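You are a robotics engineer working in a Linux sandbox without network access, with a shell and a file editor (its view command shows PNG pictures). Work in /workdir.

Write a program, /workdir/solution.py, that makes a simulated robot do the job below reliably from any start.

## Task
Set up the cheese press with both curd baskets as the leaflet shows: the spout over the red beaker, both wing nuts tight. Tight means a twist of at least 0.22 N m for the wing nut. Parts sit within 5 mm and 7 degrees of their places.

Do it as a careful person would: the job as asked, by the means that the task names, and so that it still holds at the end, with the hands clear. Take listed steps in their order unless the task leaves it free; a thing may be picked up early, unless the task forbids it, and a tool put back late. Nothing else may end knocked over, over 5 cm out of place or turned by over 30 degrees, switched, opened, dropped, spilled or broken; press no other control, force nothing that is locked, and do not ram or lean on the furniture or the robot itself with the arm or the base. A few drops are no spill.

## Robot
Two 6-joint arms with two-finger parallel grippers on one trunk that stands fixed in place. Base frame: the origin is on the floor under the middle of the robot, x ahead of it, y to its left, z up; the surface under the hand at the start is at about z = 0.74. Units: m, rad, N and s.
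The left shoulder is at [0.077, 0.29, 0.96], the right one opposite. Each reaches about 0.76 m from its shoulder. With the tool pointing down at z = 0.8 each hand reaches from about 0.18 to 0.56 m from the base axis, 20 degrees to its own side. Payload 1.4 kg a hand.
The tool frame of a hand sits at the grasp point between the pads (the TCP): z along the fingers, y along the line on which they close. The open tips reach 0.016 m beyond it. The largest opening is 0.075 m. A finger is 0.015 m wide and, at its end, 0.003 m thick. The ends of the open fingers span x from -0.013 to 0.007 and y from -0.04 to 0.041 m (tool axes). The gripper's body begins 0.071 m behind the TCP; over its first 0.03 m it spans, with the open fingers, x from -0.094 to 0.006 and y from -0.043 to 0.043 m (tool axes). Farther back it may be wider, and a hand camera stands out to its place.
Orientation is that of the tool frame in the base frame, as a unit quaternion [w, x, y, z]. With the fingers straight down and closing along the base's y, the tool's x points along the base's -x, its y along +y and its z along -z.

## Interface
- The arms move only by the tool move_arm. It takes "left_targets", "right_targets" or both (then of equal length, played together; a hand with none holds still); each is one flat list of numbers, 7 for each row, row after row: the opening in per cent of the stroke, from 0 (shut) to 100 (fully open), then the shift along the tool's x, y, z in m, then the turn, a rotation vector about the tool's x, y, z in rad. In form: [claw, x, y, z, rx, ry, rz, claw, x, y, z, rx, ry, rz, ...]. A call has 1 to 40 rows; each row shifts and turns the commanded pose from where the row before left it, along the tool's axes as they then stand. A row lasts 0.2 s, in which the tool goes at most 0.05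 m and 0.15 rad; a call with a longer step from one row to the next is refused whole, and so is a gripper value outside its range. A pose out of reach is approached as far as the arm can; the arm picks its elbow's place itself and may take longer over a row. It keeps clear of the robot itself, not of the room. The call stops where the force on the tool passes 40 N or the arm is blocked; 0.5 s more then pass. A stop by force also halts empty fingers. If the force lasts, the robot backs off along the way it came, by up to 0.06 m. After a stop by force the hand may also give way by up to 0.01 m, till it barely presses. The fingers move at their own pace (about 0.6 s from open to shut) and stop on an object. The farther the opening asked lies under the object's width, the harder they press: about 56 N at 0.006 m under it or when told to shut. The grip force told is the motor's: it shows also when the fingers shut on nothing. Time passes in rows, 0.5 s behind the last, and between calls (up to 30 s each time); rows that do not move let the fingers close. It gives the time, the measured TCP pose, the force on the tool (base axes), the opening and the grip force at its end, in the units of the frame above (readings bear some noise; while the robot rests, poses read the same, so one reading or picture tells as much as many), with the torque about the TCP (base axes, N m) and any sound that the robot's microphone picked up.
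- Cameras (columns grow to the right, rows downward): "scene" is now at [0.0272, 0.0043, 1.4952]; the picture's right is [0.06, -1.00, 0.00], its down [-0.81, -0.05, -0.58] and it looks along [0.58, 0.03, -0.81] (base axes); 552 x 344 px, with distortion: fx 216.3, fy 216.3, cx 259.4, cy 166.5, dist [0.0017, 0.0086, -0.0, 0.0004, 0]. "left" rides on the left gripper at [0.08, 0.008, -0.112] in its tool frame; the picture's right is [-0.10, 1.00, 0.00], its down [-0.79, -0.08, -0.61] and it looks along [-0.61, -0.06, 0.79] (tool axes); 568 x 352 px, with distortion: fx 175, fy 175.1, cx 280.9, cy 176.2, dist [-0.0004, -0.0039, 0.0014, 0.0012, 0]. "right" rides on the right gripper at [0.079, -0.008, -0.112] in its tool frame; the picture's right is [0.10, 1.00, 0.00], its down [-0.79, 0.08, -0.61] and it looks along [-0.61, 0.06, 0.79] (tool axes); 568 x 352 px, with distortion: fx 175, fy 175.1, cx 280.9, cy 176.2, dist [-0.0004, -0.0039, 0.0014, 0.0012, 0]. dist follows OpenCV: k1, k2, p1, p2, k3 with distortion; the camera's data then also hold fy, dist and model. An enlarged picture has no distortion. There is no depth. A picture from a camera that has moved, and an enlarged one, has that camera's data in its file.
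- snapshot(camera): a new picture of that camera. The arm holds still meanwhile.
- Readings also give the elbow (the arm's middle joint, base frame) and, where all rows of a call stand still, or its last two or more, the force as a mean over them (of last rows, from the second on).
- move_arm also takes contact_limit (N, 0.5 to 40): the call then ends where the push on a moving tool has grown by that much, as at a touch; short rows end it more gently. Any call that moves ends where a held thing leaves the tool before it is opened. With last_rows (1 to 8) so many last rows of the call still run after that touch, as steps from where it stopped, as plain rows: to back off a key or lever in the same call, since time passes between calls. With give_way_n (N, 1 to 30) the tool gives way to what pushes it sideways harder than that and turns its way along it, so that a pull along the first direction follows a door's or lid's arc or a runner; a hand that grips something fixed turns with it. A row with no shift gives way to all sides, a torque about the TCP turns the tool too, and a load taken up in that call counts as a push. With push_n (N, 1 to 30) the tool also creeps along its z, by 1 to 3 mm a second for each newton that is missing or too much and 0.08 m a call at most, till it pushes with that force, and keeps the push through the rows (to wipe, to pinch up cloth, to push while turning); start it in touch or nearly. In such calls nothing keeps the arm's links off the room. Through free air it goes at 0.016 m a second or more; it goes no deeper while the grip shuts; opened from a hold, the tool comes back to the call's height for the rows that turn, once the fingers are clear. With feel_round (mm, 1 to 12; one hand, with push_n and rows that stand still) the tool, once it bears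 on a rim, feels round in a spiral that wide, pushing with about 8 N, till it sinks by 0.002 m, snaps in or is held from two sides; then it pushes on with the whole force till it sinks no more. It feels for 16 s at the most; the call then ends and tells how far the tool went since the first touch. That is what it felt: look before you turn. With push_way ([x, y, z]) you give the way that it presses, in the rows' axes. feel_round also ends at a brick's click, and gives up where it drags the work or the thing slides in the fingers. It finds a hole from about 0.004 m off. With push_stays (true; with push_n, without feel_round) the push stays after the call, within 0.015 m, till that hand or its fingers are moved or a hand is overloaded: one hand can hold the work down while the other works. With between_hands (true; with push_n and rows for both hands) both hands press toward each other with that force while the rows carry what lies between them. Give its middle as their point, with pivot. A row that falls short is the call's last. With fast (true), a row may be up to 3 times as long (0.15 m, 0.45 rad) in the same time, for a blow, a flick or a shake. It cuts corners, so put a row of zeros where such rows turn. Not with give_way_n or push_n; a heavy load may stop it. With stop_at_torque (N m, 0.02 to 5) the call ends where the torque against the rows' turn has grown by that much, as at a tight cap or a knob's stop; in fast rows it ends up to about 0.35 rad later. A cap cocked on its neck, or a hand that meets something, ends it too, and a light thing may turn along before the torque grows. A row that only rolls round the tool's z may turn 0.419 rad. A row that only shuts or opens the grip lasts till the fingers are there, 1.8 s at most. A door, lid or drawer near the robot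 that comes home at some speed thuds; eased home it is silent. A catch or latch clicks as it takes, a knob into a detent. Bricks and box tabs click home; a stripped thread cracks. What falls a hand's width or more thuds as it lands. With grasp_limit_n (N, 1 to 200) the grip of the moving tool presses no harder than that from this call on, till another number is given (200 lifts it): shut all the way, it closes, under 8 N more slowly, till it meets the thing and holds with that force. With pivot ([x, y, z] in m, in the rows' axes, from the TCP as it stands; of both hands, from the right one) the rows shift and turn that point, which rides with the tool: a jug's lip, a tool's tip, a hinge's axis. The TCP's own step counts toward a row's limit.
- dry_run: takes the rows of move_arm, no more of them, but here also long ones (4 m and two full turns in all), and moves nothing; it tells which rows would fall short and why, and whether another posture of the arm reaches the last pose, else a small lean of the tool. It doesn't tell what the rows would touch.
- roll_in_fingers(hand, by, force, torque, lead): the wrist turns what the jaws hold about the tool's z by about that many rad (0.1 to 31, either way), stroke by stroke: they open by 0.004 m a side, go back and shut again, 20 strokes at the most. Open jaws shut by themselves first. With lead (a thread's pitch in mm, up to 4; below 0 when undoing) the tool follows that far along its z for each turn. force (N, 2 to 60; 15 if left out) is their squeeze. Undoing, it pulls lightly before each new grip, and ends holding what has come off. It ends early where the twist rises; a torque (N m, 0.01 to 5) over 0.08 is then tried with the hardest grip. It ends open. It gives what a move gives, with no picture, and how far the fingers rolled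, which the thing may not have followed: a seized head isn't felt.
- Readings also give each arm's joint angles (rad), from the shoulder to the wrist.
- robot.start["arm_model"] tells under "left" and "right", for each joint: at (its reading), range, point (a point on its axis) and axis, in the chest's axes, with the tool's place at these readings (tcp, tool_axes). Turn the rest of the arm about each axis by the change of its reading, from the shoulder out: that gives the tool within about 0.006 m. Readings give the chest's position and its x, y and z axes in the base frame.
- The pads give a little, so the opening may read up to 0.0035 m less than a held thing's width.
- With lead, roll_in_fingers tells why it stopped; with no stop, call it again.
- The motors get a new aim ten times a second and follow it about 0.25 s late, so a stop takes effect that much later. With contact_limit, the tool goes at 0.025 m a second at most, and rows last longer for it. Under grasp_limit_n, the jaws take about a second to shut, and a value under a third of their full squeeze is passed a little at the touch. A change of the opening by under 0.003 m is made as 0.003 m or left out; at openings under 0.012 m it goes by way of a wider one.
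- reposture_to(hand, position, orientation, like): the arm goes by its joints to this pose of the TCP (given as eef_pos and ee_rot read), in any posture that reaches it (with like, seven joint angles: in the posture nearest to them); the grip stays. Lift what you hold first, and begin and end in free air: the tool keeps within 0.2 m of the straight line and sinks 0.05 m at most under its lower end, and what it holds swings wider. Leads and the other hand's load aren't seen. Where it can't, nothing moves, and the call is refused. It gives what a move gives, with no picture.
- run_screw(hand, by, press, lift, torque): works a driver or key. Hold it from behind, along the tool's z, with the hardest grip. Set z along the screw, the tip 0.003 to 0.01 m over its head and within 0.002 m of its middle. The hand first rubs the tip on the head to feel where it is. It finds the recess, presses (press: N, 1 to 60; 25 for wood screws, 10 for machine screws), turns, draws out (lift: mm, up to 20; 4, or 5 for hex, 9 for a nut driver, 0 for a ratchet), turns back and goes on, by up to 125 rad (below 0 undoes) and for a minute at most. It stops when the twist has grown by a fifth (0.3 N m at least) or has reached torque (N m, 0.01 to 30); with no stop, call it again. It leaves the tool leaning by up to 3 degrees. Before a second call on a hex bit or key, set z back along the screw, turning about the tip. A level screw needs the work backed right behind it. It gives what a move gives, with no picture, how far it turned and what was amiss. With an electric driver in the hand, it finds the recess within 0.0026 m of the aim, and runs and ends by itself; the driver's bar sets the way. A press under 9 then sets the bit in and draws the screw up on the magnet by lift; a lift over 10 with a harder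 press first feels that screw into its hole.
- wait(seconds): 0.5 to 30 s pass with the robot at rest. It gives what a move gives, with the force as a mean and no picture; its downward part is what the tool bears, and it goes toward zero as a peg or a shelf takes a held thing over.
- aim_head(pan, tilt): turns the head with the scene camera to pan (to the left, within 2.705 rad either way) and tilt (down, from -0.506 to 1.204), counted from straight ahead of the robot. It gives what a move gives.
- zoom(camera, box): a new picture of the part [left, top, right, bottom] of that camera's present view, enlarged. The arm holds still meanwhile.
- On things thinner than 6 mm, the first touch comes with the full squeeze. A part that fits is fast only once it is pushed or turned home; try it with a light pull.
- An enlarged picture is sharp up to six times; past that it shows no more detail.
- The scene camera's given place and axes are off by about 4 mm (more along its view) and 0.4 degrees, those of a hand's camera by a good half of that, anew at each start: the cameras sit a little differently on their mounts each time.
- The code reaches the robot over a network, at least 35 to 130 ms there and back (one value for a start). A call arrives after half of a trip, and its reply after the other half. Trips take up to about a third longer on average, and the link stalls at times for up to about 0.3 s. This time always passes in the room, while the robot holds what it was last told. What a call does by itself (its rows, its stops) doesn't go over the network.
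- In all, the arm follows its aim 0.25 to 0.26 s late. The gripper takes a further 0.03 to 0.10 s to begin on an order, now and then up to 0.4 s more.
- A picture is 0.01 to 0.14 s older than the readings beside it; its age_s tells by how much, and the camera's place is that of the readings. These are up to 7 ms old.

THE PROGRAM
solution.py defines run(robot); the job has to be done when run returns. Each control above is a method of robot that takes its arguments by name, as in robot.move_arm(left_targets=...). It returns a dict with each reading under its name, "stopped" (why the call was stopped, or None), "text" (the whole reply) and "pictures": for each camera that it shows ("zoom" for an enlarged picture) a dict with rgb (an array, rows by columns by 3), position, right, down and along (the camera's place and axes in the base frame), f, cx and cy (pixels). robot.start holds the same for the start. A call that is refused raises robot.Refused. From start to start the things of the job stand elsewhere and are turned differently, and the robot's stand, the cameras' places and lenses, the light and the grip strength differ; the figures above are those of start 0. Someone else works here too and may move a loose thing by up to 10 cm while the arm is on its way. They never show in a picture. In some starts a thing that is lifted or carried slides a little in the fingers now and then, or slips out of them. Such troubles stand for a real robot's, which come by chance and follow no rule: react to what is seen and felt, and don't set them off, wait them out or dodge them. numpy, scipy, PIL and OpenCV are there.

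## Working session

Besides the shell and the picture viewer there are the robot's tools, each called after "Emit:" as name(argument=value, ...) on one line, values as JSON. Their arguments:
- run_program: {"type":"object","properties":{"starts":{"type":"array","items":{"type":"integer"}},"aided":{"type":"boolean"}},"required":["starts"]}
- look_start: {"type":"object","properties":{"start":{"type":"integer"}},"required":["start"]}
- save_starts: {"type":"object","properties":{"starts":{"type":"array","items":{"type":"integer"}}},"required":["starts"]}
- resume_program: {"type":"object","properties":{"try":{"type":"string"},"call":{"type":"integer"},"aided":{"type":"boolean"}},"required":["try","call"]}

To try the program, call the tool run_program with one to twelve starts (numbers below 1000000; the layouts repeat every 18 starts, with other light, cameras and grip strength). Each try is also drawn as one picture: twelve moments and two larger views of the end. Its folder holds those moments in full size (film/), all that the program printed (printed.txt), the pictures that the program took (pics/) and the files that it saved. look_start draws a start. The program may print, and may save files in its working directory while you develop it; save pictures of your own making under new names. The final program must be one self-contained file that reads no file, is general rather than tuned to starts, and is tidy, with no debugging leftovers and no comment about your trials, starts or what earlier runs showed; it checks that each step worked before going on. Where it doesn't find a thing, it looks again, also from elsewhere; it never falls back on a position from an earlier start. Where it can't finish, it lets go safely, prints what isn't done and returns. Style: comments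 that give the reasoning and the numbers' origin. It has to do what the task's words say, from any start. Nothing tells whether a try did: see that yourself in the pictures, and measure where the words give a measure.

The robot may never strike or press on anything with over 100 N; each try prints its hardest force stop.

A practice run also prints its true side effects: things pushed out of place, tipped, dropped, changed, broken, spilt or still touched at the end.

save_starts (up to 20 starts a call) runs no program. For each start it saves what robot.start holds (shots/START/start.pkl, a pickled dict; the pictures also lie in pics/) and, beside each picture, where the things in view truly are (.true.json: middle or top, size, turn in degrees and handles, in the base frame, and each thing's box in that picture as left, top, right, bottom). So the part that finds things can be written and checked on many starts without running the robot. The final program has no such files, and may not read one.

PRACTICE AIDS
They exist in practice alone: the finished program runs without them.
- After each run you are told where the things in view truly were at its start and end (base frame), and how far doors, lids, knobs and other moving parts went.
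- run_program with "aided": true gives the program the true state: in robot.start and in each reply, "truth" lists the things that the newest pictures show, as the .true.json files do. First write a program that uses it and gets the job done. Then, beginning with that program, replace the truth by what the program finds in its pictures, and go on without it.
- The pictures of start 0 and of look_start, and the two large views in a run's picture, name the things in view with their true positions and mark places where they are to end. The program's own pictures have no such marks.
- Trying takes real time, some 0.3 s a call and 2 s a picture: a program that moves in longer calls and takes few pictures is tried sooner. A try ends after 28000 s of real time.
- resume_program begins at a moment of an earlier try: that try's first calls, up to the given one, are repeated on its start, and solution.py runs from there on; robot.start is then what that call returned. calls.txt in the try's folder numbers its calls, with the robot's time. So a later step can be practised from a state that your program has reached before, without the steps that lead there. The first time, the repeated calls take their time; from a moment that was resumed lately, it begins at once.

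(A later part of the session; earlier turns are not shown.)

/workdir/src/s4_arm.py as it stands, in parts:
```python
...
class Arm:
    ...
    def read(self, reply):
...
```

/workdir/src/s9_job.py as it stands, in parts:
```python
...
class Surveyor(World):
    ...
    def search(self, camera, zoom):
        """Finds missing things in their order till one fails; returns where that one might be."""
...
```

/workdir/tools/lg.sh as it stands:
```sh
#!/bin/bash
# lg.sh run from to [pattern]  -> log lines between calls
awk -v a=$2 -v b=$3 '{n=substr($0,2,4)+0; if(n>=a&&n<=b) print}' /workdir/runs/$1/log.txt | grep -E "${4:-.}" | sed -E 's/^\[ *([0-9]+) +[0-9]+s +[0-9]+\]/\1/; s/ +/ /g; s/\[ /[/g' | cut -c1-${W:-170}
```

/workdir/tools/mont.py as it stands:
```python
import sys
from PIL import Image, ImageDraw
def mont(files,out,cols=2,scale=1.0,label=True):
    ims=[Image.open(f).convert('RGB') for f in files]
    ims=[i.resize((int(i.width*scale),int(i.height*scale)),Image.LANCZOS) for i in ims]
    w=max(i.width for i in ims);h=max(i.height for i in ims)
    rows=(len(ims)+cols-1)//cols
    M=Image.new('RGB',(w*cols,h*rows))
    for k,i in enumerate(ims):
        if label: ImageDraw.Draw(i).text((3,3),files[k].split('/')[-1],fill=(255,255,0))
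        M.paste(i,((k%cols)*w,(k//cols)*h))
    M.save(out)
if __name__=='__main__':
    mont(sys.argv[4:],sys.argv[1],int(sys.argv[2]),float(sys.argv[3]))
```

```bash
cd /workdir; rm -f view/*; ls runs/044_start91/pics | awk -F_ '$1>=1540 && $1<=1600' | head -20 | tr '\n' ' '; python tools/mont.py view/a.png 3 1 runs/044_start91/fits/{1549,1557,1577,1598,1804,1817}.jpg; sed -n 1548,1567p runs/044_start91/calls.txt | cut -c1-250
```

```text
1562_zoom.json 1562_zoom.png 1591_zoom.json 1591_zoom.png 1548 1651.2 s move_arm
1549 1651.3 s zoom
1550 1653.3 s move_arm
1551 1654.1 s move_arm
1552 1655.1 s move_arm
1553 1655.8 s move_arm
1554 1656.7 s move_arm
1555 1657.4 s move_arm
1556 1658.2 s move_arm
1557 1658.3 s zoom
1558 1659.7 s move_arm
1559 1660.5 s move_arm
1560 1661.2 s move_arm
1561 1662.0 s move_arm
1562 1662.8 s move_arm
1563 1663.5 s move_arm
1564 1664.3 s move_arm
1565 1665.1 s move_arm
1566 1666.5 s move_arm
1567 1667.2 s move_arm
```

View /workdir/view/a.png

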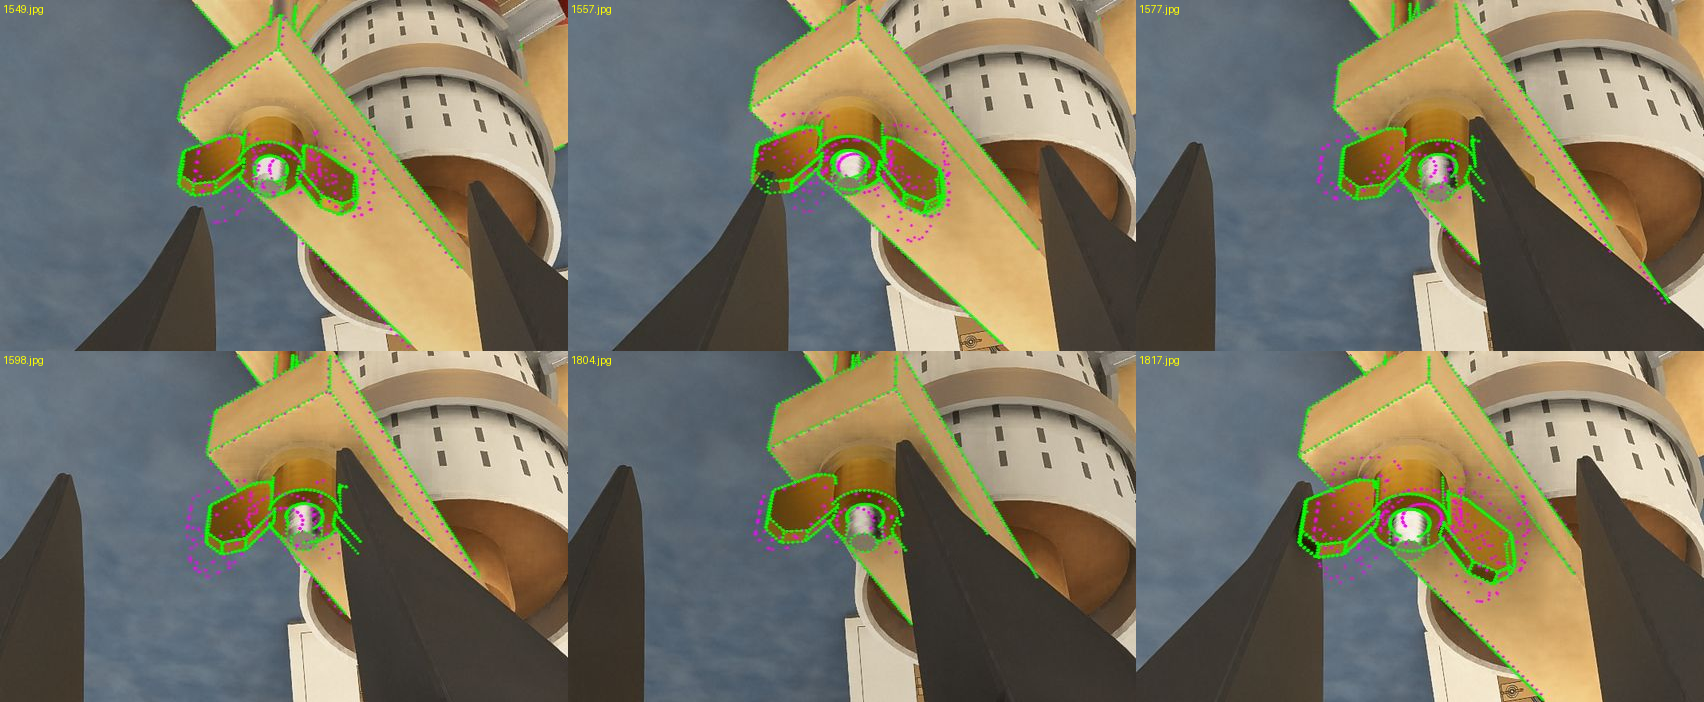

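```bash
cd /workdir; python - <<'P'
import re,glob,numpy as np
W=[];M=[];E=[]
for f in sorted(glob.glob('runs/044_start*/log.txt')):
    L=open(f).read().splitlines();s=f.split('start')[1][:2];first=False
    for i,l in enumerate(L):
        if 'bite at' in l:
            w=float(l.split('width')[1]);play=float(re.search(r'play (\S+)',l)[1])
            m=np.array(re.search(r'miss \[(.*?)\]',L[i-2])[1].split(),float) if 'settle' in L[i-2] else np.zeros(3)
            W.append((w,play));M.append(m)
            if s!='91' and (not(14.5<w<17 and play>0 or 41.5<w<44 and play==0) or np.abs(m).max()>5): print(s,l[:5],'w',w,'play',play,m)
M=np.array(M);print(len(M),np.percentile(np.hypot(M[:,0],M[:,1]),[50,90,95]),np.percentile(abs(M[:,2]),[50,90,95]))
P
W=200 tools/lg.sh 044_start94 975 1030
```

```text
87 [1305 w 14.5 play 36.0 [ 0.7 -0.5 -1.9]
87 [1356 w 14.5 play 36.0 [ 1.   0.1 -0.4]
87 [1380 w 14.5 play 36.0 [-0.3 -0.2  0.2]
87 [1419 w 14.5 play 36.0 [-0.5  0.5 -0.9]
87 [1436 w 14.5 play 36.0 [ 0.6 -0.7 -1.1]
87 [1491 w 2.6 play 36.0 [ 0.9  0.1 -0.4]
87 [2119 w 14.5 play 36.0 [-0.4 -0.4 -0.9]
93 [1369 w 14.5 play 36.0 [ 0.3  0.3 -2.2]
93 [1413 w 14.5 play 36.0 [-0.3 -0.  -2.4]
93 [1462 w 14.5 play 36.0 [-0.6 -0.  -2.1]
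93 [1508 w 14.5 play 36.0 [-0.3  0.  -2.4]
93 [1560 w 14.5 play 36.0 [ 0.1 -0.2 -2.2]
663 [0.64031242 0.9979899  4.37151011] [0.9 2.2 2.5]
980 lower left above 0.9 miss [-0.3 1. -0.9] F [3.1, -3.8, 2.7]
981 grip left 0.0 -> 42.0 32.5N
983 fit left wing nut n=257 sc=0.80 d=[-0.5 2.9 -0. ] [-14.1 -7.9 0.3] chi=5.7 sig=[1.6 1.6 1.5]
983 arrival lean -5 slid [1.4 -1.6 4.5] [-15.7 0.3 -0.9]
984 travel left to [0.275 -0.024 0.78 ] q [-1.18 0.69 0.18 -1.01 0.26 -0.66]
987 settle left miss [-0.9 -0.9 0.4] 0.24
992 lower left above 17.0 miss [-0.3 -0.9 -17. ] F [-0.1, 2.4, 4.5]
994 grip left 58.0 -> 57.7 0.0N
1000 fit left wing nut n=192 sc=0.45 d=[2.7 6.7 1.6] [-5.2 -2.8 -3.6] chi=4.2 sig=[2.3 0.9 2.3]
1000 == moved wing nut off seat [-1.2 1.2 7.3] [5.1 -3.4 -4.4] | est-true [-2. 1.3 1.6] true [0.279, -0.028, 0.747] tilt 118 yaw 157.0
1000 >> move wing nut [0.273 -0.037 0.75 ] left pinch 0 cost 2.8 lean 50 tilt 95 roll -5 to chassis [0.274 -0.043 0.74 ] tilt 0
1001 travel left to [0.282 -0.018 0.796] q [-0.74 0.46 0.61 -1.54 -0.78 -0.98]
1004 settle left miss [-1. -1.5 -0.3] 0.36
1005 fit left wing nut n=290 sc=0.36 d=[0.1 -0.3 0.7] [-1.8 -0.1 0.2] chi=2.2 sig=[1.2 0.8 1.1]
1005 JOLT left wing nut n=290 sc=0.84 d=[1.3 3.9 3.8] [-19.9 12.7 -4.1] chi=7.7 sig=[4.3 2.3 4.1]
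1012 settle left miss [-8.4 0.4 -22.8] 3.69
1013 fit left wing nut n=324 sc=0.34 d=[-1.1 0.6 -0.9] [-0.1 0.2 0.1] chi=1.7 sig=[1. 0.6 0.8]
1013 JOLT left wing nut n=324 sc=0.82 d=[-1.3 0.3 -4. ] [-0.2 0.2 -0.6] chi=2.0 sig=[4.2 2.7 3.7]
1014 STOPPED stopped in row 2 (left hand): the force on the tool passed its limit at 41 N (the readings are from after the stop); the commanded pose is now the measured one
1014 !! TROUBLE the left arm was stopped in row 2 (left hand): the force on the tool passed its limit at 41 N (the readings are from after the stop); the commanded pose is now the measured one @ send:
1014 >> recover 
1014 >> clear_hands 
1015 grip left 58.0 -> 58.1 0.1N
1017 travel left to [0.091 0.612 1.041] q [1.5 0.03 -0.03 -0.37 -0.03 -0.02]
1018 fit scene press n=311 sc=0.76 d=[0.3 1.1 -0.1] [0. -0.2 0.5] chi=2.1 sig=[1. 1.1 0.5]
1019 fit scene parts board n=312 sc=0.90 d=[-0. 0. 0.1] [0.1 0. -0. ] chi=0.5 sig=[0.2 0.3 0.5]
1019 >> lose wing nut
1019 >> survey 
1020 travel left to [0.091 0.612 1.042] q [1.5 0.02 -0.04 -0.37 -0.03 -0.02]
1030 find scene wing nut [0.274 -0.034 0.753] tilt 119 | est-true [-1.3 2.9 0.2] true [0.279, -0.028, 0.747] tilt 118 yaw 157.0
1030 >> screw wing nut True
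1030 CHECKPOINT cp1030 call 1030
1030 >> fill wing nut
1030 >> move wing nut [0.274 -0.034 0.753] left pinch 2 cost 8.3 lean 49 tilt 119 roll -0 to press [0.498 0.238 0.951] tilt 1
```

```bash
cd /workdir; W=200 tools/lg.sh 044_start94 960 980; W=200 tools/lg.sh 044_start94 1030 1085 '>>|==|grip|arrival|lower|settle'; rm -f view/*;  python tools/mont.py view/a.png 3 1 runs/044_start94/fits/{0983,1000,1005,1013}.jpg
```

```text
960 grip left 58.0 -> 57.7 0.0N
961 >> screw wing nut True
961 CHECKPOINT cp0961 call 961
961 >> fill wing nut
961 >> move wing nut [0.267 -0.143 0.748] left pinch 1 cost 5.3 lean -5 tilt 90 roll 0 to chassis [0.27 -0.044 0.748] tilt 90
962 travel left to [0.257 -0.147 0.798] q [-1.05 0.99 -0.48 -0.54 -0.1 1.59]
964 settle left miss [-1.2 -1.4 -0.1] 0.23
965 fit left wing nut n=212 sc=0.79 d=[-0.9 -1. 2.6] [0. 0.3 -0.1] chi=3.0 sig=[1.1 1. 1. ]
966 settle left miss [-1.1 -0.7 -2.6] 0.21
967 fit left wing nut n=228 sc=0.82 d=[-0.9 0.1 -0.6] [0.2 0.1 -0. ] chi=3.8 sig=[0.3 0.4 0.3]
970 settle left miss [0. 0.5 0.4] 0.15
980 lower left above 0.9 miss [-0.3 1. -0.9] F [3.1, -3.8, 2.7]
1030 >> screw wing nut True
1030 >> fill wing nut
1030 >> move wing nut [0.274 -0.034 0.753] left pinch 2 cost 8.3 lean 49 tilt 119 roll -0 to press [0.498 0.238 0.951] tilt 1
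1034 settle left miss [0.6 0.7 2.2] 1.04
1037 settle left miss [-0.8 1.4 0.9] 1.15
1042 settle left miss [-0.4 0.1 1. ] 0.74
1051 lower left above 0.3 miss [1.1 1. -0.3] F [1.9, 0.4, 3.3]
1052 grip left 0.0 -> 43.0 32.3N
1054 arrival lean -68 slid [2.7 -0.1 3.7] [0.6 -1.7 0. ]
1059 settle left miss [0. -0.6 2.5] 0.29
1063 settle left miss [-0.9 -0.1 -1.3] 0.75
1073 settle left miss [-0.6 -0.6 1.8] 0.39
1081 lower left above -0.0 miss [0.2 1.8 0. ] F [1.9, 2.7, 0.7]
```

View /workdir/view/a.png

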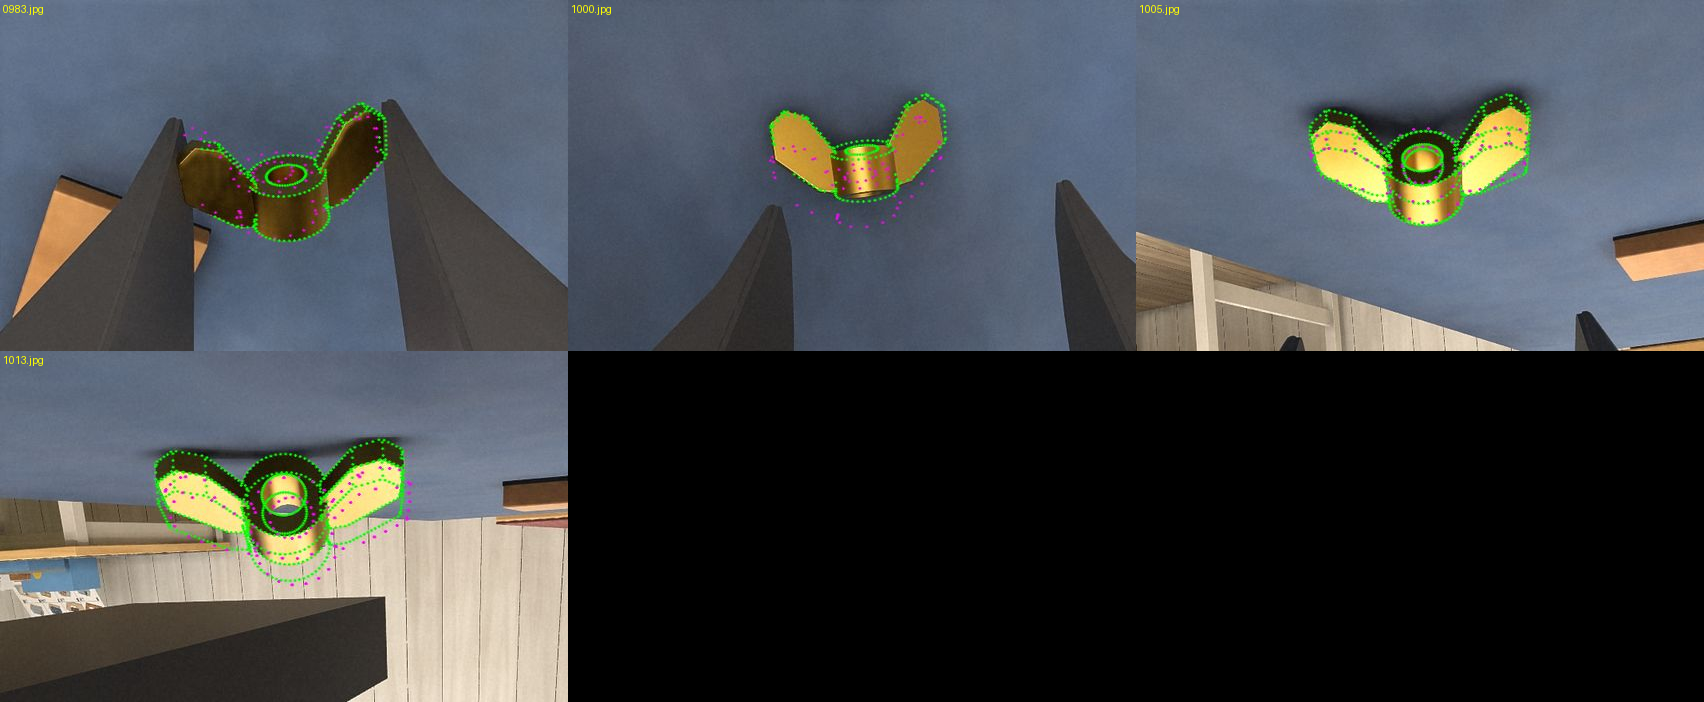

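```bash
cd /workdir; W=150 tools/lg.sh 044_start87 1478 1512 'settle|grip|bite|stroke|sc=0.[78].*wing|wing.*sc=0.[789]' | uniq; echo; W=170 tools/lg.sh 044_start87 815 1060 '>>|==|arrival|lower|TROUBLE|ONROD|find' | head -40
```

```text
1478 fit left wing nut n=267 sc=0.82 d=[0.1 0.1 -0.2] [0.1 -0.2 13.4] chi=1.5 sig=[1.3 1.2 1.2]
1478 fit left wing nut n=300 sc=0.83 d=[0.2 -0. -0.2] [0. -0.4 -16.4] chi=1.9 sig=[1.2 1.3 1.2]
1478 fit left wing nut n=300 sc=0.83 d=[0.1 0. -0.2] [0. -0.4 -16.4] chi=1.9 sig=[1.2 1.3 1.2]
1480 settle left miss [0.4 0.4 -1. ] 0.41
1481 grip left 0.0 -> 42.9 59.6N
1481 bite at 34 play 0 width 42.9
1486 grip left 58.0 -> 57.7 0.1N
1487 stroke turned 76 tight False span 110 last [0.07 0.13 0.11 0.14 0.13 0.09] | est-true [-1.8 1. -0.1] true [0.492, 0.073, 0.958] tilt 0 yaw -1.0
1488 fit left wing nut n=258 sc=0.84 d=[-0.1 -0.5 0.2] [-0.1 0.3 15.8] chi=1.8 sig=[1.2 1.3 1.2]
1488 fit left wing nut n=332 sc=0.79 d=[0. -0.6 0.2] [-0.2 0.2 -14.2] chi=1.7 sig=[1.3 1.2 1.2]
1488 fit left wing nut n=258 sc=0.84 d=[-0.1 -0.5 0.2] [-0.1 0.3 15.8] chi=1.8 sig=[1.2 1.3 1.2]
1490 settle left miss [0.9 0.1 -0.4] 0.12
1491 grip left 0.0 -> 2.6 58.5N
1491 bite at 11 play 36 width 2.6
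1509 grip left 58.0 -> 58.0 0.1N
1510 stroke turned 99 tight False span 110 last [0.14 0.15 0.04 0.16 0.17 0.03] | est-true [0.3 1.8 -0.4] true [0.49, 0.072, 0.958] tilt 0 yaw -83.0
1511 fit left wing nut n=298 sc=0.81 d=[-1.3 -1.1 0.2] [0.4 -0.3 7.4] chi=1.8 sig=[1.2 1.3 1.2]
1511 fit left wing nut n=265 sc=0.82 d=[-1.3 -1.2 0.1] [0.2 -0.2 -22.6] chi=2.8 sig=[1.2 1.3 1.2]

818 == moved washer off seat [-0. -0.1 0.2] [0.1 -0.2 150.5] | est-true [-0.2 0.9 -0.8] true [0.486, 0.249, 0.945] tilt 0 yaw -18.0
818 >> fill washer
818 >> move washer [0.409 -0.169 0.756] left pinch 0 cost 2.2 lean 30 tilt 0 roll 0 to press [0.492 0.074 0.943] tilt 1
840 lower left above -1.2 miss [1.8 -0.6 1.2] F [-8.8, 11.8, 2.2]
845 arrival lean 30 slid [2.7 -0.1 0.7] [-0.8 0. 0.7]
871 lower left above 4.6 miss [-0.3 -1.3 -4.6] F [-7.9, 4.0, -2.7]
895 lower left above 5.0 miss [-1.2 0.3 -5. ] F [3.6, -2.0, 4.5]
917 lower left above 5.5 miss [-1.1 0.4 -5.5] F [3.7, -1.0, 4.0]
940 lower left above 5.0 miss [-0.2 0.1 -5. ] F [-0.8, 0.1, 1.0]
968 lower left above -0.7 miss [-0.8 -0.1 0.7] F [6.1, -3.9, 3.5]
970 lower left above 5.3 miss [0.9 -0.5 -5.3] F [0.5, 0.7, 3.3]
993 lower left above 4.8 miss [-0.3 1. -4.8] F [-6.9, 4.5, -1.4]
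1016 lower left above 4.5 miss [0.3 0.5 -4.5] F [-2.4, 0.1, 0.0]
1036 lower left above 5.2 miss [-0.3 -0.2 -5.2] F [-0.9, 0.2, -0.4]
1036 !! TROUBLE the washer does not go into its place @ set_down:379 < move:300
1036 >> recover 
1036 >> clear_hands 
1038 >> put_away left
1038 arrival lean 30 slid [2.7 -0.2 0.9] [-0.8 -0.2 0.7]
1047 lower left above 12.3 miss [-1.1 0.5 -12.3] F [-1.8, 1.7, 3.9]
1060 >> lose washer
```

```bash
cd /workdir; W=180 tools/lg.sh 044_start85 1135 1215 '>>|==|arrival|lower|TROUBLE|ONROD|find|grip|fit (left|right)' | head -24; echo; W=180 tools/lg.sh 044_start89 1160 1240 '>>|==|arrival|lower|TROUBLE|ONROD|find|grip|(fit|JOLT) (left|right)' | head -30
```

```text
1140 fit left wing nut n=246 sc=0.78 d=[0. 0.1 0.2] [-0. -0.2 14.9] chi=1.5 sig=[1.4 1.1 1.4]
1140 fit left wing nut n=283 sc=0.85 d=[-0.1 0.2 0.2] [-0.1 -0. -14.9] chi=1.5 sig=[1.4 1.2 1.4]
1140 fit left wing nut n=262 sc=0.58 d=[-0.4 -0.4 0. ] [-0.7 0.5 -41.7] chi=4.5 sig=[1.3 1.4 1.4]
1140 fit left wing nut n=234 sc=0.52 d=[0.2 0. 0.1] [-0. -0.1 -10.6] chi=1.1 sig=[1.1 1.5 1.4]
1140 fit left wing nut n=283 sc=0.85 d=[-0.1 0.2 0.2] [-0.1 -0.1 -14.8] chi=1.5 sig=[1.4 1.2 1.4]
1140 fit left bar n=275 sc=0.83 d=[0.2 -0.1 0. ] [0.1 0.1 0.1] chi=0.6 sig=[0.6 0.6 0.5]
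1140 fit left press n=40 sc=0.75 d=[0.1 -0. 0. ] [-0. -0. -0.] chi=0.2 sig=[0.7 0.9 0.3]
1141 grip left 58.0 -> 58.3 0.2N
1142 >> screw wing nut True
1142 >> fill wing nut
1142 >> move wing nut [0.667 -0.314 0.748] right pinch 1 cost 6.2 lean 35 tilt 90 roll -0 to chassis [0.54 -0.165 0.748] tilt 90
1146 fit right wing nut n=235 sc=0.83 d=[0.8 -0.5 0. ] [0.1 0.2 0.2] chi=1.0 sig=[1.2 1.2 1.1]
1151 fit right wing nut n=254 sc=0.84 d=[-0.2 0.2 -0.3] [-0. 0.1 0. ] chi=1.0 sig=[0.4 0.4 0.4]
1161 lower right above 0.9 miss [-0.7 -0.1 -0.9] F [0.9, -0.7, 2.9]
1162 grip right 0.0 -> 42.5 34.2N
1164 fit right wing nut n=240 sc=0.80 d=[2.3 0.2 -0. ] [-12.9 -1.7 -0.1] chi=4.6 sig=[1.6 1.7 1.5]
1164 !! TROUBLE the wing nut has slid too far in the fingers @ arrival:223 < set_down:348 < move:300
1164 >> recover 
1164 >> clear_hands 
1165 fit right wing nut n=233 sc=0.86 d=[-0. -0. 0.] [-0.1 0. -0. ] chi=0.6 sig=[0.1 0.2 0.4]
1166 >> put_away right
1166 arrival lean 36 slid [0.6 -2.2 4. ] [-10.7 -2.3 6.8]
1175 lower right above 13.7 miss [-2.9 -0.5 -13.7] F [0.1, -0.3, 1.9]
1177 grip right 58.0 -> 57.6 0.0N

1161 fit right wing nut n=185 sc=0.74 d=[0.1 0.1 -0.3] [-0.1 0.2 -0. ] chi=1.3 sig=[0.4 0.4 0.4]
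1172 lower right above 2.3 miss [-0.8 -0.3 -2.3] F [5.9, -1.0, 5.9]
1173 grip right 0.0 -> 18.0 31.8N
1175 fit right wing nut n=148 sc=0.74 d=[-1.1 5.1 0.6] [-2.1 3.2 -15.4] chi=5.8 sig=[1.7 1.7 1.5]
1175 arrival lean -18 slid [-2.1 -1.4 2.3] [1.8 -1.4 -15.4]
1184 lower right above 11.4 miss [0.3 0.3 -11.4] F [-2.2, -0.8, 4.7]
1186 grip right 42.0 -> 42.0 0.1N
1188 fit right wing nut n=164 sc=0.79 d=[-3.1 0.3 -0.2] [-1.6 -11.4 1.5] chi=2.0 sig=[2.4 0.8 2.2]
1189 == moved wing nut off seat [2.4 -0.2 -0.6] [-0.8 1.3 -11.6] | est-true [-1.1 -4.6 0.3] true [0.271, -0.232, 0.748] tilt 90 yaw 167.0
1189 >> move wing nut [0.267 -0.248 0.748] left pinch 0 cost 2.8 lean 49 tilt 89 roll -12 to chassis [0.26 -0.096 0.74 ] tilt 0
1195 fit left wing nut n=291 sc=0.85 d=[-2.5 -1.9 3.8] [-2.2 -3.8 -0.6] chi=6.1 sig=[1.3 1.1 1. ]
1203 fit left wing nut n=291 sc=0.86 d=[-1. 0.4 0.6] [-0.2 0. -0.1] chi=3.8 sig=[0.5 0.4 0.5]
1213 lower left above 4.9 miss [-0.3 3. -4.9] F [-1.6, 2.9, 4.4]
1214 grip left 0.0 -> 15.2 33.2N
1214 !! TROUBLE the fingers missed the wing nut @ pick_up:322 < move:299
1214 >> recover 
1214 >> clear_hands 
1215 grip left 58.0 -> 58.1 0.1N
1219 >> lose wing nut
1219 >> survey 
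1229 find scene wing nut [0.268 -0.244 0.74 ] tilt 0 | est-true [-1. -4.3 0.5] true [0.269, -0.24, 0.751] tilt 0 yaw 95.0
1229 >> screw wing nut True
1229 >> fill wing nut
1229 >> move wing nut [0.268 -0.244 0.74 ] right pinch 1 cost 5.8 lean -30 tilt 0 roll 0 to press [0.396 0.073 0.951] tilt 1
1233 fit right wing nut n=198 sc=0.81 d=[-1. 0.2 1.4] [-0.2 0.3 0.2] chi=1.9 sig=[0.8 1.1 0.8]
1235 fit right wing nut n=222 sc=0.83 d=[-0.2 0.2 0.5] [-0.1 0. 0.1] chi=1.7 sig=[0.2 0.3 0.5]
```

```bash
cd /workdir; W=150 tools/lg.sh 044_start87 843 1000 'fit|JOLT|lower' | cut -c1-125 | head -64; rm -f view/*; ls runs/044_start87/fits | awk -F. '$1>=850 && $1<=975' | tr '\n' ' '
```

```text
845 fit left washer n=96 sc=0.98 d=[0.5 -0.2 1.2] [-0.4 0.9 0. ] chi=0.9 sig=[1.5 1.5 1.6]
850 fit scene press n=301 sc=0.77 d=[0.5 -0.3 0. ] [0. -0. -0.2] chi=1.4 sig=[1. 1.1 0.4]
853 fit left washer n=96 sc=0.94 d=[0.1 -0.1 -0.1] [-0. -0. 0.] chi=0.2 sig=[0.7 0.9 0.6]
853 fit left bar n=167 sc=0.93 d=[-0.7 -1.9 -0.2] [0. -0.1 -0. ] chi=2.3 sig=[1. 1. 0.9]
853 fit left press n=44 sc=0.84 d=[0.2 0.3 -0.3] [0. 0. 0.] chi=1.1 sig=[0.6 0.7 0.4]
854 fit scene washer not in view
854 fit scene bar n=212 sc=0.79 d=[0.3 -0.2 -0.1] [0. -0. 0.1] chi=1.1 sig=[0.3 0.4 0.3]
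854 fit scene press n=109 sc=0.80 d=[-0.1 -0. -0.1] [0. 0.1 -0. ] chi=0.9 sig=[0.2 0.3 0.3]
858 fit scene press n=302 sc=0.76 d=[0. 0. -0.] [-0. 0. 0.] chi=0.4 sig=[0.3 0.3 0.3]
859 fit left washer n=96 sc=0.92 d=[-0.2 0.1 0.1] [0.1 0.1 -0. ] chi=0.4 sig=[0.6 0.8 0.6]
859 fit left bar n=175 sc=0.94 d=[-0.6 -0.2 -0.2] [0.1 -0.1 -0. ] chi=1.8 sig=[0.6 0.6 0.5]
859 fit left press n=44 sc=0.84 d=[0.1 0.1 -0.1] [0. -0. -0.] chi=0.4 sig=[0.5 0.5 0.3]
860 fit scene washer not in view
860 fit scene bar n=204 sc=0.78 d=[0.1 0. -0.1] [-0. -0. 0.1] chi=0.7 sig=[0.2 0.3 0.3]
860 fit scene press n=98 sc=0.82 d=[-0. -0. -0.] [0. 0. -0.] chi=0.6 sig=[0.1 0.2 0.3]
871 lower left above 4.6 miss [-0.3 -1.3 -4.6] F [-7.9, 4.0, -2.7]
876 fit scene press n=302 sc=0.77 d=[0. -0. -0.] [-0. -0. 0.] chi=0.5 sig=[0.3 0.3 0.3]
879 fit left washer n=96 sc=0.92 d=[-0.1 0.1 0.1] [0.1 -0.1 -0. ] chi=0.3 sig=[0.6 0.7 0.5]
879 fit left bar n=175 sc=0.94 d=[0.2 0.3 0.5] [0. -0.2 0.1] chi=1.5 sig=[0.6 0.6 0.6]
879 fit left press n=34 sc=0.82 d=[0.1 0. 0. ] [-0. 0. 0.] chi=0.7 sig=[0.5 0.5 0.3]
880 fit scene washer not in view
880 fit scene bar n=199 sc=0.79 d=[-0. -0. -0.1] [0. -0. 0.] chi=0.6 sig=[0.2 0.3 0.3]
880 fit scene press n=96 sc=0.81 d=[-0.1 -0. -0. ] [0. 0. -0.] chi=0.6 sig=[0.1 0.2 0.2]
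895 lower left above 5.0 miss [-1.2 0.3 -5. ] F [3.6, -2.0, 4.5]
899 fit scene press n=303 sc=0.76 d=[-0. 0. -0.] [-0. -0. 0.] chi=0.5 sig=[0.3 0.3 0.2]
900 fit left washer n=96 sc=0.90 d=[0.1 -0.1 -0.1] [-0. -0.1 0. ] chi=0.2 sig=[0.6 0.7 0.5]
900 fit left bar n=173 sc=0.94 d=[-0.4 0.9 -0. ] [0.1 -0.1 0.1] chi=1.7 sig=[0.7 0.7 0.6]
900 fit left press n=44 sc=0.89 d=[0.2 0.1 -0. ] [-0. -0. 0.] chi=0.7 sig=[0.5 0.5 0.3]
901 fit scene washer not in view
901 fit scene bar n=204 sc=0.79 d=[-0. 0. -0.1] [0. -0. 0.] chi=0.4 sig=[0.2 0.3 0.3]
901 fit scene press n=100 sc=0.79 d=[-0. -0. -0.] [0. 0. -0.] chi=0.6 sig=[0.1 0.2 0.2]
917 lower left above 5.5 miss [-1.1 0.4 -5.5] F [3.7, -1.0, 4.0]
924 fit scene press n=302 sc=0.77 d=[-0. -0. -0.] [-0. -0. 0.] chi=0.4 sig=[0.3 0.3 0.2]
930 fit left washer n=96 sc=0.89 d=[-0. -0. 0.] [0.2 0.2 -0. ] chi=0.5 sig=[0.6 0.7 0.5]
930 fit left bar n=178 sc=0.93 d=[-0. 1.2 0.5] [0.1 -0.2 0.2] chi=2.4 sig=[0.7 0.7 0.6]
930 fit left press n=35 sc=0.80 d=[0.2 0.2 0. ] [-0. 0. 0.1] chi=1.2 sig=[0.5 0.5 0.3]
931 fit scene washer not in view
931 fit scene bar n=201 sc=0.79 d=[-0. -0. -0.1] [0. -0. -0.] chi=0.5 sig=[0.2 0.3 0.3]
931 fit scene press n=96 sc=0.83 d=[-0.1 -0. -0. ] [0. 0. -0.] chi=0.7 sig=[0.1 0.2 0.2]
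940 lower left above 5.0 miss [-0.2 0.1 -5. ] F [-0.8, 0.1, 1.0]
945 fit scene press n=301 sc=0.76 d=[-0.1 0. 0. ] [-0. -0. 0.] chi=0.5 sig=[0.3 0.3 0.2]
951 fit left washer n=96 sc=0.91 d=[0.1 -0.1 -0.1] [0.1 0. -0. ] chi=0.2 sig=[0.6 0.7 0.5]
951 fit left bar n=179 sc=0.94 d=[-0.7 -0.1 0.1] [-0. -0.1 -0. ] chi=1.6 sig=[0.6 0.6 0.6]
951 fit left press n=35 sc=0.80 d=[0.1 -0. -0.1] [-0. 0. 0.] chi=0.3 sig=[0.5 0.5 0.3]
952 fit scene washer not in view
952 fit scene bar n=203 sc=0.79 d=[0. 0. -0.] [0. -0. 0.] chi=0.4 sig=[0.2 0.3 0.3]
952 fit scene press n=96 sc=0.81 d=[-0. -0. -0.] [0. 0. -0.] chi=0.4 sig=[0.1 0.2 0.2]
968 lower left above -0.7 miss [-0.8 -0.1 0.7] F [6.1, -3.9, 3.5]
970 lower left above 5.3 miss [0.9 -0.5 -5.3] F [0.5, 0.7, 3.3]
971 fit left washer n=73 sc=0.90 d=[-0.1 0. 0.1] [-0. 0. -0.] chi=0.2 sig=[0.5 0.7 0.5]
971 fit left bar n=153 sc=0.90 d=[-0.9 -0.4 -0.2] [0. -0. -0.1] chi=2.0 sig=[0.6 0.6 0.5]
971 fit left press n=36 sc=0.83 d=[-0. -0.1 -0.1] [0. -0. -0.] chi=0.8 sig=[0.5 0.6 0.3]
976 fit scene press n=302 sc=0.77 d=[0.1 0.1 0. ] [-0. -0. 0.] chi=0.5 sig=[0.3 0.4 0.2]
982 fit left washer n=96 sc=0.93 d=[0.1 -0. -0.1] [0.1 0.1 -0. ] chi=0.2 sig=[0.5 0.6 0.5]
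982 fit left bar n=184 sc=0.93 d=[-0.4 0.4 0.3] [0. -0.2 0. ] chi=1.7 sig=[0.6 0.6 0.5]
982 fit left press n=40 sc=0.83 d=[0.1 -0.1 -0. ] [0. -0. -0.] chi=0.4 sig=[0.5 0.6 0.3]
983 fit scene washer not in view
983 fit scene bar n=205 sc=0.79 d=[0.1 0.1 -0. ] [-0. -0. 0.] chi=0.6 sig=[0.3 0.4 0.3]
983 fit scene press n=97 sc=0.81 d=[-0.1 -0. -0. ] [0. 0. -0.] chi=0.5 sig=[0.1 0.2 0.2]
993 lower left above 4.8 miss [-0.3 1. -4.8] F [-6.9, 4.5, -1.4]
997 fit scene press n=302 sc=0.77 d=[-0. 0. -0.] [-0. -0. 0.] chi=0.4 sig=[0.3 0.3 0.2]
0850.jpg 0853.jpg 0854.jpg 0858.jpg 0859.jpg 0860.jpg 0876.jpg 0879.jpg 0880.jpg 0899.jpg 0900.jpg 0901.jpg 0924.jpg 0930.jpg 0931.jpg 0945.jpg 0951.jpg 0952.jpg 0971.jpg 
```

```bash
cd /workdir; python tools/mont.py view/a.png 3 1 runs/044_start87/fits/{0853,0879,0900,0930,0951,0971}.jpg; W=170 tools/lg.sh 044_start87 1060 1200 '>>|==|arrival|lower|TROUBLE|ONROD|find'; grep -h ONROD runs/044_start*/log.txt | grep washer | cut -c20-120 | sort -t' ' -k12 | head -30
```

```text
1060 >> lose washer
1062 >> survey 
1072 find scene washer [0.402 -0.004 0.74 ] tilt 0 | est-true [-2.3 -0.4 -0. ] true [0.404, -0.004, 0.741] tilt 0 yaw -12.0
1072 >> fill washer
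1072 >> move washer [0.402 -0.004 0.74 ] left pinch 1 cost 4.5 lean 30 tilt 0 roll -0 to press [0.492 0.073 0.943] tilt 1
1098 lower left above 0.1 miss [-0.4 0.5 -0.1] F [-1.2, 2.2, 1.3]
1106 arrival lean 29 slid [2. -0. 4.3] [-0. 0.1 0. ]
1135 lower left above -0.3 miss [0.9 -0.9 0.3] F [6.0, -2.8, 2.1]
1138 lower left above -0.7 miss [1. -1.1 0.7] F [2.3, -0.7, 1.7]
1139 ONROD washer along,across,z [-1. -0.5 5.8] elev 30 tilt 0.8
1149 == moved washer off seat [0. -0.1 -0.3] [0.2 -0.1 40. ] | est-true [0.5 0.3 -1.4] true [0.491, 0.073, 0.945] tilt 0 yaw -52.0
1149 >> screw wing nut False
1149 >> fill wing nut
1149 >> move wing nut [0.283 0.079 0.748] right pinch 0 cost 2.6 lean 50 tilt 90 roll 1 to chassis [0.331 0.001 0.74 ] tilt 0
1167 lower right above 4.3 miss [0.2 -1. -4.3] F [-3.2, -7.5, 12.6]
1170 arrival lean -27 slid [-1.2 -0.2 3. ] [-0.3 -0.3 -0. ]
1178 lower right above 14.2 miss [-1.6 -1.2 -14.2] F [-2.7, -1.4, 3.2]
1188 == moved wing nut off seat [1.6 -1.6 -0.3] [0. -0.1 179.3] | est-true [-1.7 0.7 0.2] true [0.335, -0.001, 0.751] tilt 0 yaw -158.0
1188 >> move wing nut [0.333 -0. 0.74 ] left pinch 0 cost 1.1 lean 25 tilt 0 roll 0 to press [0.492 0.074 0.951] tilt 1
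ONROD washer along,across,z [-0.6 -0.3  4.8] elev 30 tilt 0.6
ONROD washer along,across,z [-1.2 -0.3  5.7] elev 29 tilt 0.6
ONROD washer along,across,z [-1.  -0.8  7.2] elev 37 tilt 0.1
ONROD washer along,across,z [-0.9  0.1  6.9] elev 23 tilt 0.2
ONROD washer along,across,z [-0.3  0.7  6.8] elev 37 tilt 0.4
ONROD washer along,across,z [-0.4  0.4  6.5] elev 29 tilt 0.4
ONROD washer along,across,z [ 0.1 -0.5  6.6] elev 17 tilt 0.5
ONROD washer along,across,z [-0.2  0.7  6.7] elev 38 tilt 0.5
ONROD washer along,across,z [-0.3 -0.   4.9] elev 28 tilt 0.6
ONROD washer along,across,z [-0.3  0.5  7.7] elev 27 tilt 0.7
ONROD washer along,across,z [-0.6 -0.   6.1] elev 17 tilt 0.7
ONROD washer along,across,z [-0.2  0.2  6.2] elev 20 tilt 0.8
ONROD washer along,across,z [-1.  -0.5  5.8] elev 30 tilt 0.8
ONROD washer along,across,z [-0.7  0.3  5.3] elev 23 tilt 0.9
ONROD washer along,across,z [-0.6 -0.1  7. ] elev 18 tilt 1.0
ONROD washer along,across,z [-0.7  0.8  4.1] elev 28 tilt 1.0
ONROD washer along,across,z [-0.8  0.3  5.5] elev 11 tilt 1.0
ONROD washer along,across,z [-0.4  0.2  7.7] elev 37 tilt 10.6
ONROD washer along,across,z [-0.2  0.2  4.8] elev -2 tilt 9.3
ONROD washer along,across,z [-0.4  0.4  7. ] elev 37 tilt 0.4
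ONROD washer along,across,z [-0.4 -0.   7. ] elev 14 tilt 0.5
ONROD washer along,across,z [-0.   0.6  6.6] elev 23 tilt 0.7
ONROD washer along,across,z [-0.1  0.2  5. ] elev 39 tilt 0.7
```

View /workdir/view/a.png

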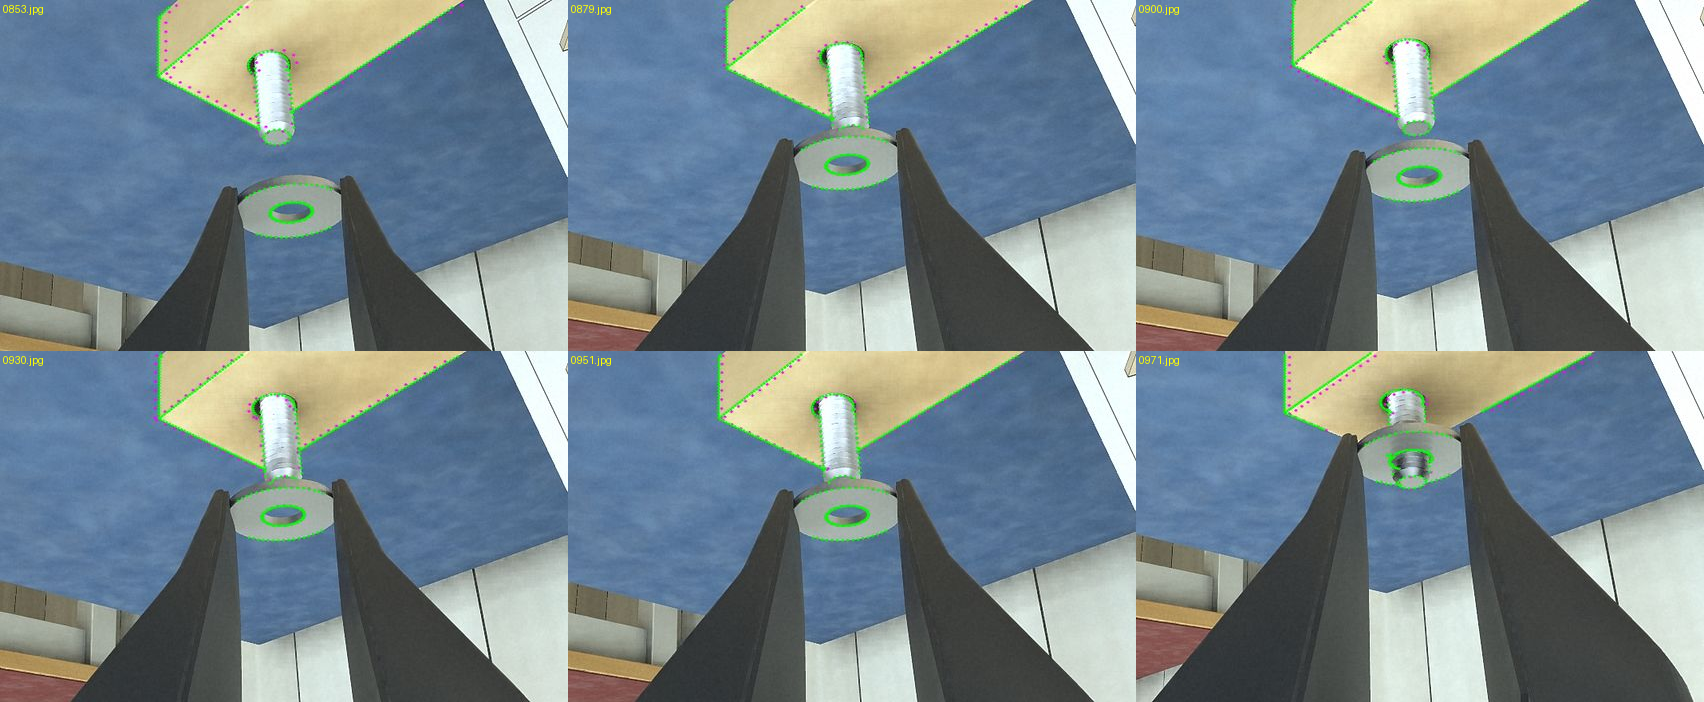

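```bash
cd /workdir; W=180 tools/lg.sh 044_start95 800 870 '>>|==|arrival|lower|TROUBLE|STOP|ONROD|find|grip|(fit|JOLT) (left|right)' | head -24; echo; W=180 tools/lg.sh 044_start95 1060 1112 '>>|==|arrival|lower|TROUBLE|ONROD|find|(fit|JOLT) (left|right)' | grep -v "sc=0.[5-9].*wing\|bar\|press n" | tail -14; echo; W=180 tools/lg.sh 044_start90 655 760 '>>|==|arrival|lower|TROUBLE|ONROD|find'|head;  W=180 tools/lg.sh 044_start84 385 470 '>>|==|arrival|lower|TROUBLE|ONROD|find|seek'|head
```

```text
806 lower right above 3.8 miss [-0.3 -0.4 -3.8] F [-3.2, -2.8, 0.8]
815 fit right wing nut n=186 sc=0.84 d=[-0.1 -0.2 0. ] [-0. -0.1 -0.3] chi=0.8 sig=[0.3 0.4 0.3]
815 fit right bar n=161 sc=0.87 d=[0.5 -0.1 0.2] [0.1 -0.2 -0.1] chi=1.6 sig=[0.7 0.7 0.6]
815 fit right press n=53 sc=0.85 d=[0.1 0.1 0.1] [0.1 0. -0. ] chi=1.2 sig=[0.7 0.7 0.2]
837 lower right above -0.7 miss [-1.3 0.8 0.7] F [4.4, 5.4, -0.7]
840 lower right above 3.8 miss [0.3 -0.1 -3.8] F [1.3, 1.6, 3.5]
843 fit right wing nut n=175 sc=0.70 d=[-0.4 -0.1 0.1] [-0.1 -0.3 -1. ] chi=2.3 sig=[0.3 0.4 0.3]
843 JOLT right wing nut n=175 sc=0.82 d=[-0.5 -0.4 0.1] [-0.2 -0. -5.2] chi=0.8 sig=[4.3 4.3 4. ]
843 fit right bar n=274 sc=0.83 d=[-0.1 0.1 0.5] [-0.1 -0.2 0.1] chi=1.5 sig=[0.8 0.7 0.7]
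843 fit right press not in view
843 ONROD wing nut along,across,z [-0.1 0.3 0.6] elev -1 tilt 0.6
844 STOPPED stopped in row 3 (right hand): the held thing left the tool; the commanded pose is now the measured one
845 grip right 58.0 -> 57.9 0.0N
847 fit right wing nut n=261 sc=0.39 d=[-0.4 -0.4 0.7] [0.2 0.5 -5.7] chi=1.6 sig=[1.4 1.6 1.4]
847 !! TROUBLE the wing nut is not seen where it was let go @ let_go:400 < let_go:166 < set_down:378 < move:300
847 >> recover 
847 >> clear_hands 
852 >> survey 
852 >> screw wing nut False
852 >> fill wing nut
854 fit left wing nut n=289 sc=0.84 d=[-0.6 -0.6 0.3] [-0.2 0.1 4.2] chi=0.8 sig=[1.3 1.3 1.2]
854 fit left wing nut n=313 sc=0.81 d=[-0.6 -0.5 0.3] [-0.1 -0.1 -25.7] chi=2.7 sig=[1.3 1.4 1.2]
854 fit left wing nut n=289 sc=0.84 d=[-0.6 -0.6 0.3] [-0.2 0.1 4.2] chi=0.8 sig=[1.3 1.3 1.2]
854 fit left bar n=281 sc=0.90 d=[0.9 -0.3 -1.6] [0.1 -0.3 -0.3] chi=3.6 sig=[0.6 0.8 0.7]

1064 fit left wing nut n=350 sc=0.81 d=[-0.2 0.2 0.3] [0.1 -0.5 -9.5] chi=1.7 sig=[1.2 1.3 1. ]
1064 fit left wing nut n=350 sc=0.80 d=[-0.2 0.2 0.3] [0.1 -0.5 -9.5] chi=1.7 sig=[1.2 1.3 1. ]
1086 fit left wing nut n=253 sc=0.80 d=[-0.1 -0. 0. ] [0. 0.3 10.2] chi=1.2 sig=[1.2 1.2 1. ]
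1086 fit left wing nut n=348 sc=0.72 d=[-0. -0. 0.] [-0.2 0.1 -19.8] chi=2.0 sig=[1.2 1.2 1. ]
1086 fit left wing nut n=253 sc=0.80 d=[-0.1 -0. 0. ] [0. 0.3 10.2] chi=1.2 sig=[1.2 1.2 1. ]
1088 >> screw wing nut True
1088 >> fill wing nut
1088 >> move wing nut [0.626 -0.284 0.748] right pinch 3 cost 6.6 lean 30 tilt 90 roll 0 to chassis [0.568 -0.199 0.748] tilt 90
1098 fit right wing nut n=283 sc=0.05 d=[1.2 0.4 1.3] [-0.1 -0.1 -0. ] chi=1.4 sig=[1.1 1.2 1.2]
1098 !! TROUBLE the wing nut is not where it was @ pick_up:315 < move:299
1098 >> recover 
1098 >> clear_hands 
1103 >> lose wing nut
1103 >> survey 

659 lower right above 0.4 miss [-2.1 -1.3 -0.4] F [0.4, -1.7, 12.9]
662 arrival lean -37 slid [1. -0.3 4.5] [0.1 -0.3 -1.8]
663 !! TROUBLE the right arm was stopped in row 20 (right hand): the held thing left the tool; the commanded pose is now the measured one @ send:227 < send:178 < follow:256 < trave
663 >> recover 
663 >> clear_hands 
663 >> lose wing nut
669 >> survey 
679 find scene wing nut [0.407 -0.072 0.748] tilt 88 | est-true [-3.6 -3. 0.8] true [0.411, -0.058, 0.748] tilt 90 yaw 0.0
679 >> screw wing nut False
679 >> fill wing nut
389 lower left above -0.7 miss [-0.4 -0. 0.7] F [4.8, 4.2, 0.5]
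392 fit left follower n=375 sc=0.92 d=[-0.4 -0.1 -0.2] [0. 0.1 -0. ] chi=0.3 sig=[1.7 1.7 1.6]
392 arrival lean 20 slid [0.6 0.2 0.8] [-0.1 -0.1 0. ]
393 !! TROUBLE the left arm was stopped in row 5 (left hand): the held thing left the tool; the commanded pose is now the measured one @ send:227 < send:178 < follow:256 < travel:2
393 >> recover 
393 >> clear_hands 
393 >> lose follower
403 >> survey 
413 find scene follower [0.482 0.5 0.74 ] tilt 0 | est-true [-1.1 1.2 0. ] true [0.483, 0.499, 0.756] tilt 0 yaw 50.0
413 >> fill follower
```

```bash
cd /workdir; python - <<'P'
import re,glob
rows=[]
for f in sorted(glob.glob('runs/044_start*/log.txt')):
    n=0;lean=None
    for l in open(f):
        if ' arrival lean' in l: n=0;lean=l.split('lean')[1].split()[0]
        if ' lower ' in l: n+=1
        if 'ONROD' in l: rows.append((l.split('ONROD')[1].split()[0],int(lean),n-1,re.search(r'elev (\S+)',l)[1],re.search(r'\[([^\]]*)\] elev',l)[1],f[14:16]))
for k in('bar','washer','wing'): print(k,[(r[1],r[2]) for r in sorted(rows) if r[0]==k])
P
grep -h "is not where it was" runs/0[34]*/log.txt | sed 's/.*TROUBLE//; s/@.*//' | sort | uniq -c
```

```text
bar [(20, 1), (30, 1), (30, 3), (35, 1), (35, 1), (35, 3), (40, 2), (45, 1), (45, 1), (45, 1), (45, 2), (50, 1)]
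washer [(19, 1), (19, 1), (19, 1), (20, 1), (20, 1), (20, 1), (29, 1), (29, 1), (29, 1), (29, 1), (29, 2), (30, 1), (30, 1), (34, 1), (35, 1), (35, 1), (39, 1), (40, 1), (40, 4), (44, 2), (44, 3), (49, 1), (60, 1)]
wing [(-76, 1), (-68, 1), (-29, 1), (9, 1), (14, 1), (15, 1), (19, 1), (24, 1), (24, 1), (24, 1), (25, 1), (25, 1), (30, 1), (30, 1), (34, 1), (34, 1), (35, 1), (35, 1), (40, 1), (45, 1), (64, 2), (65, 2), (76, 1), (80, 3)]
      6  the basket is not where it was 
      8  the beaker is not where it was 
      2  the drip plate is not where it was 
      1  the follower is not where it was 
      1  the tray is not where it was 
      7  the wing nut is not where it was 
```

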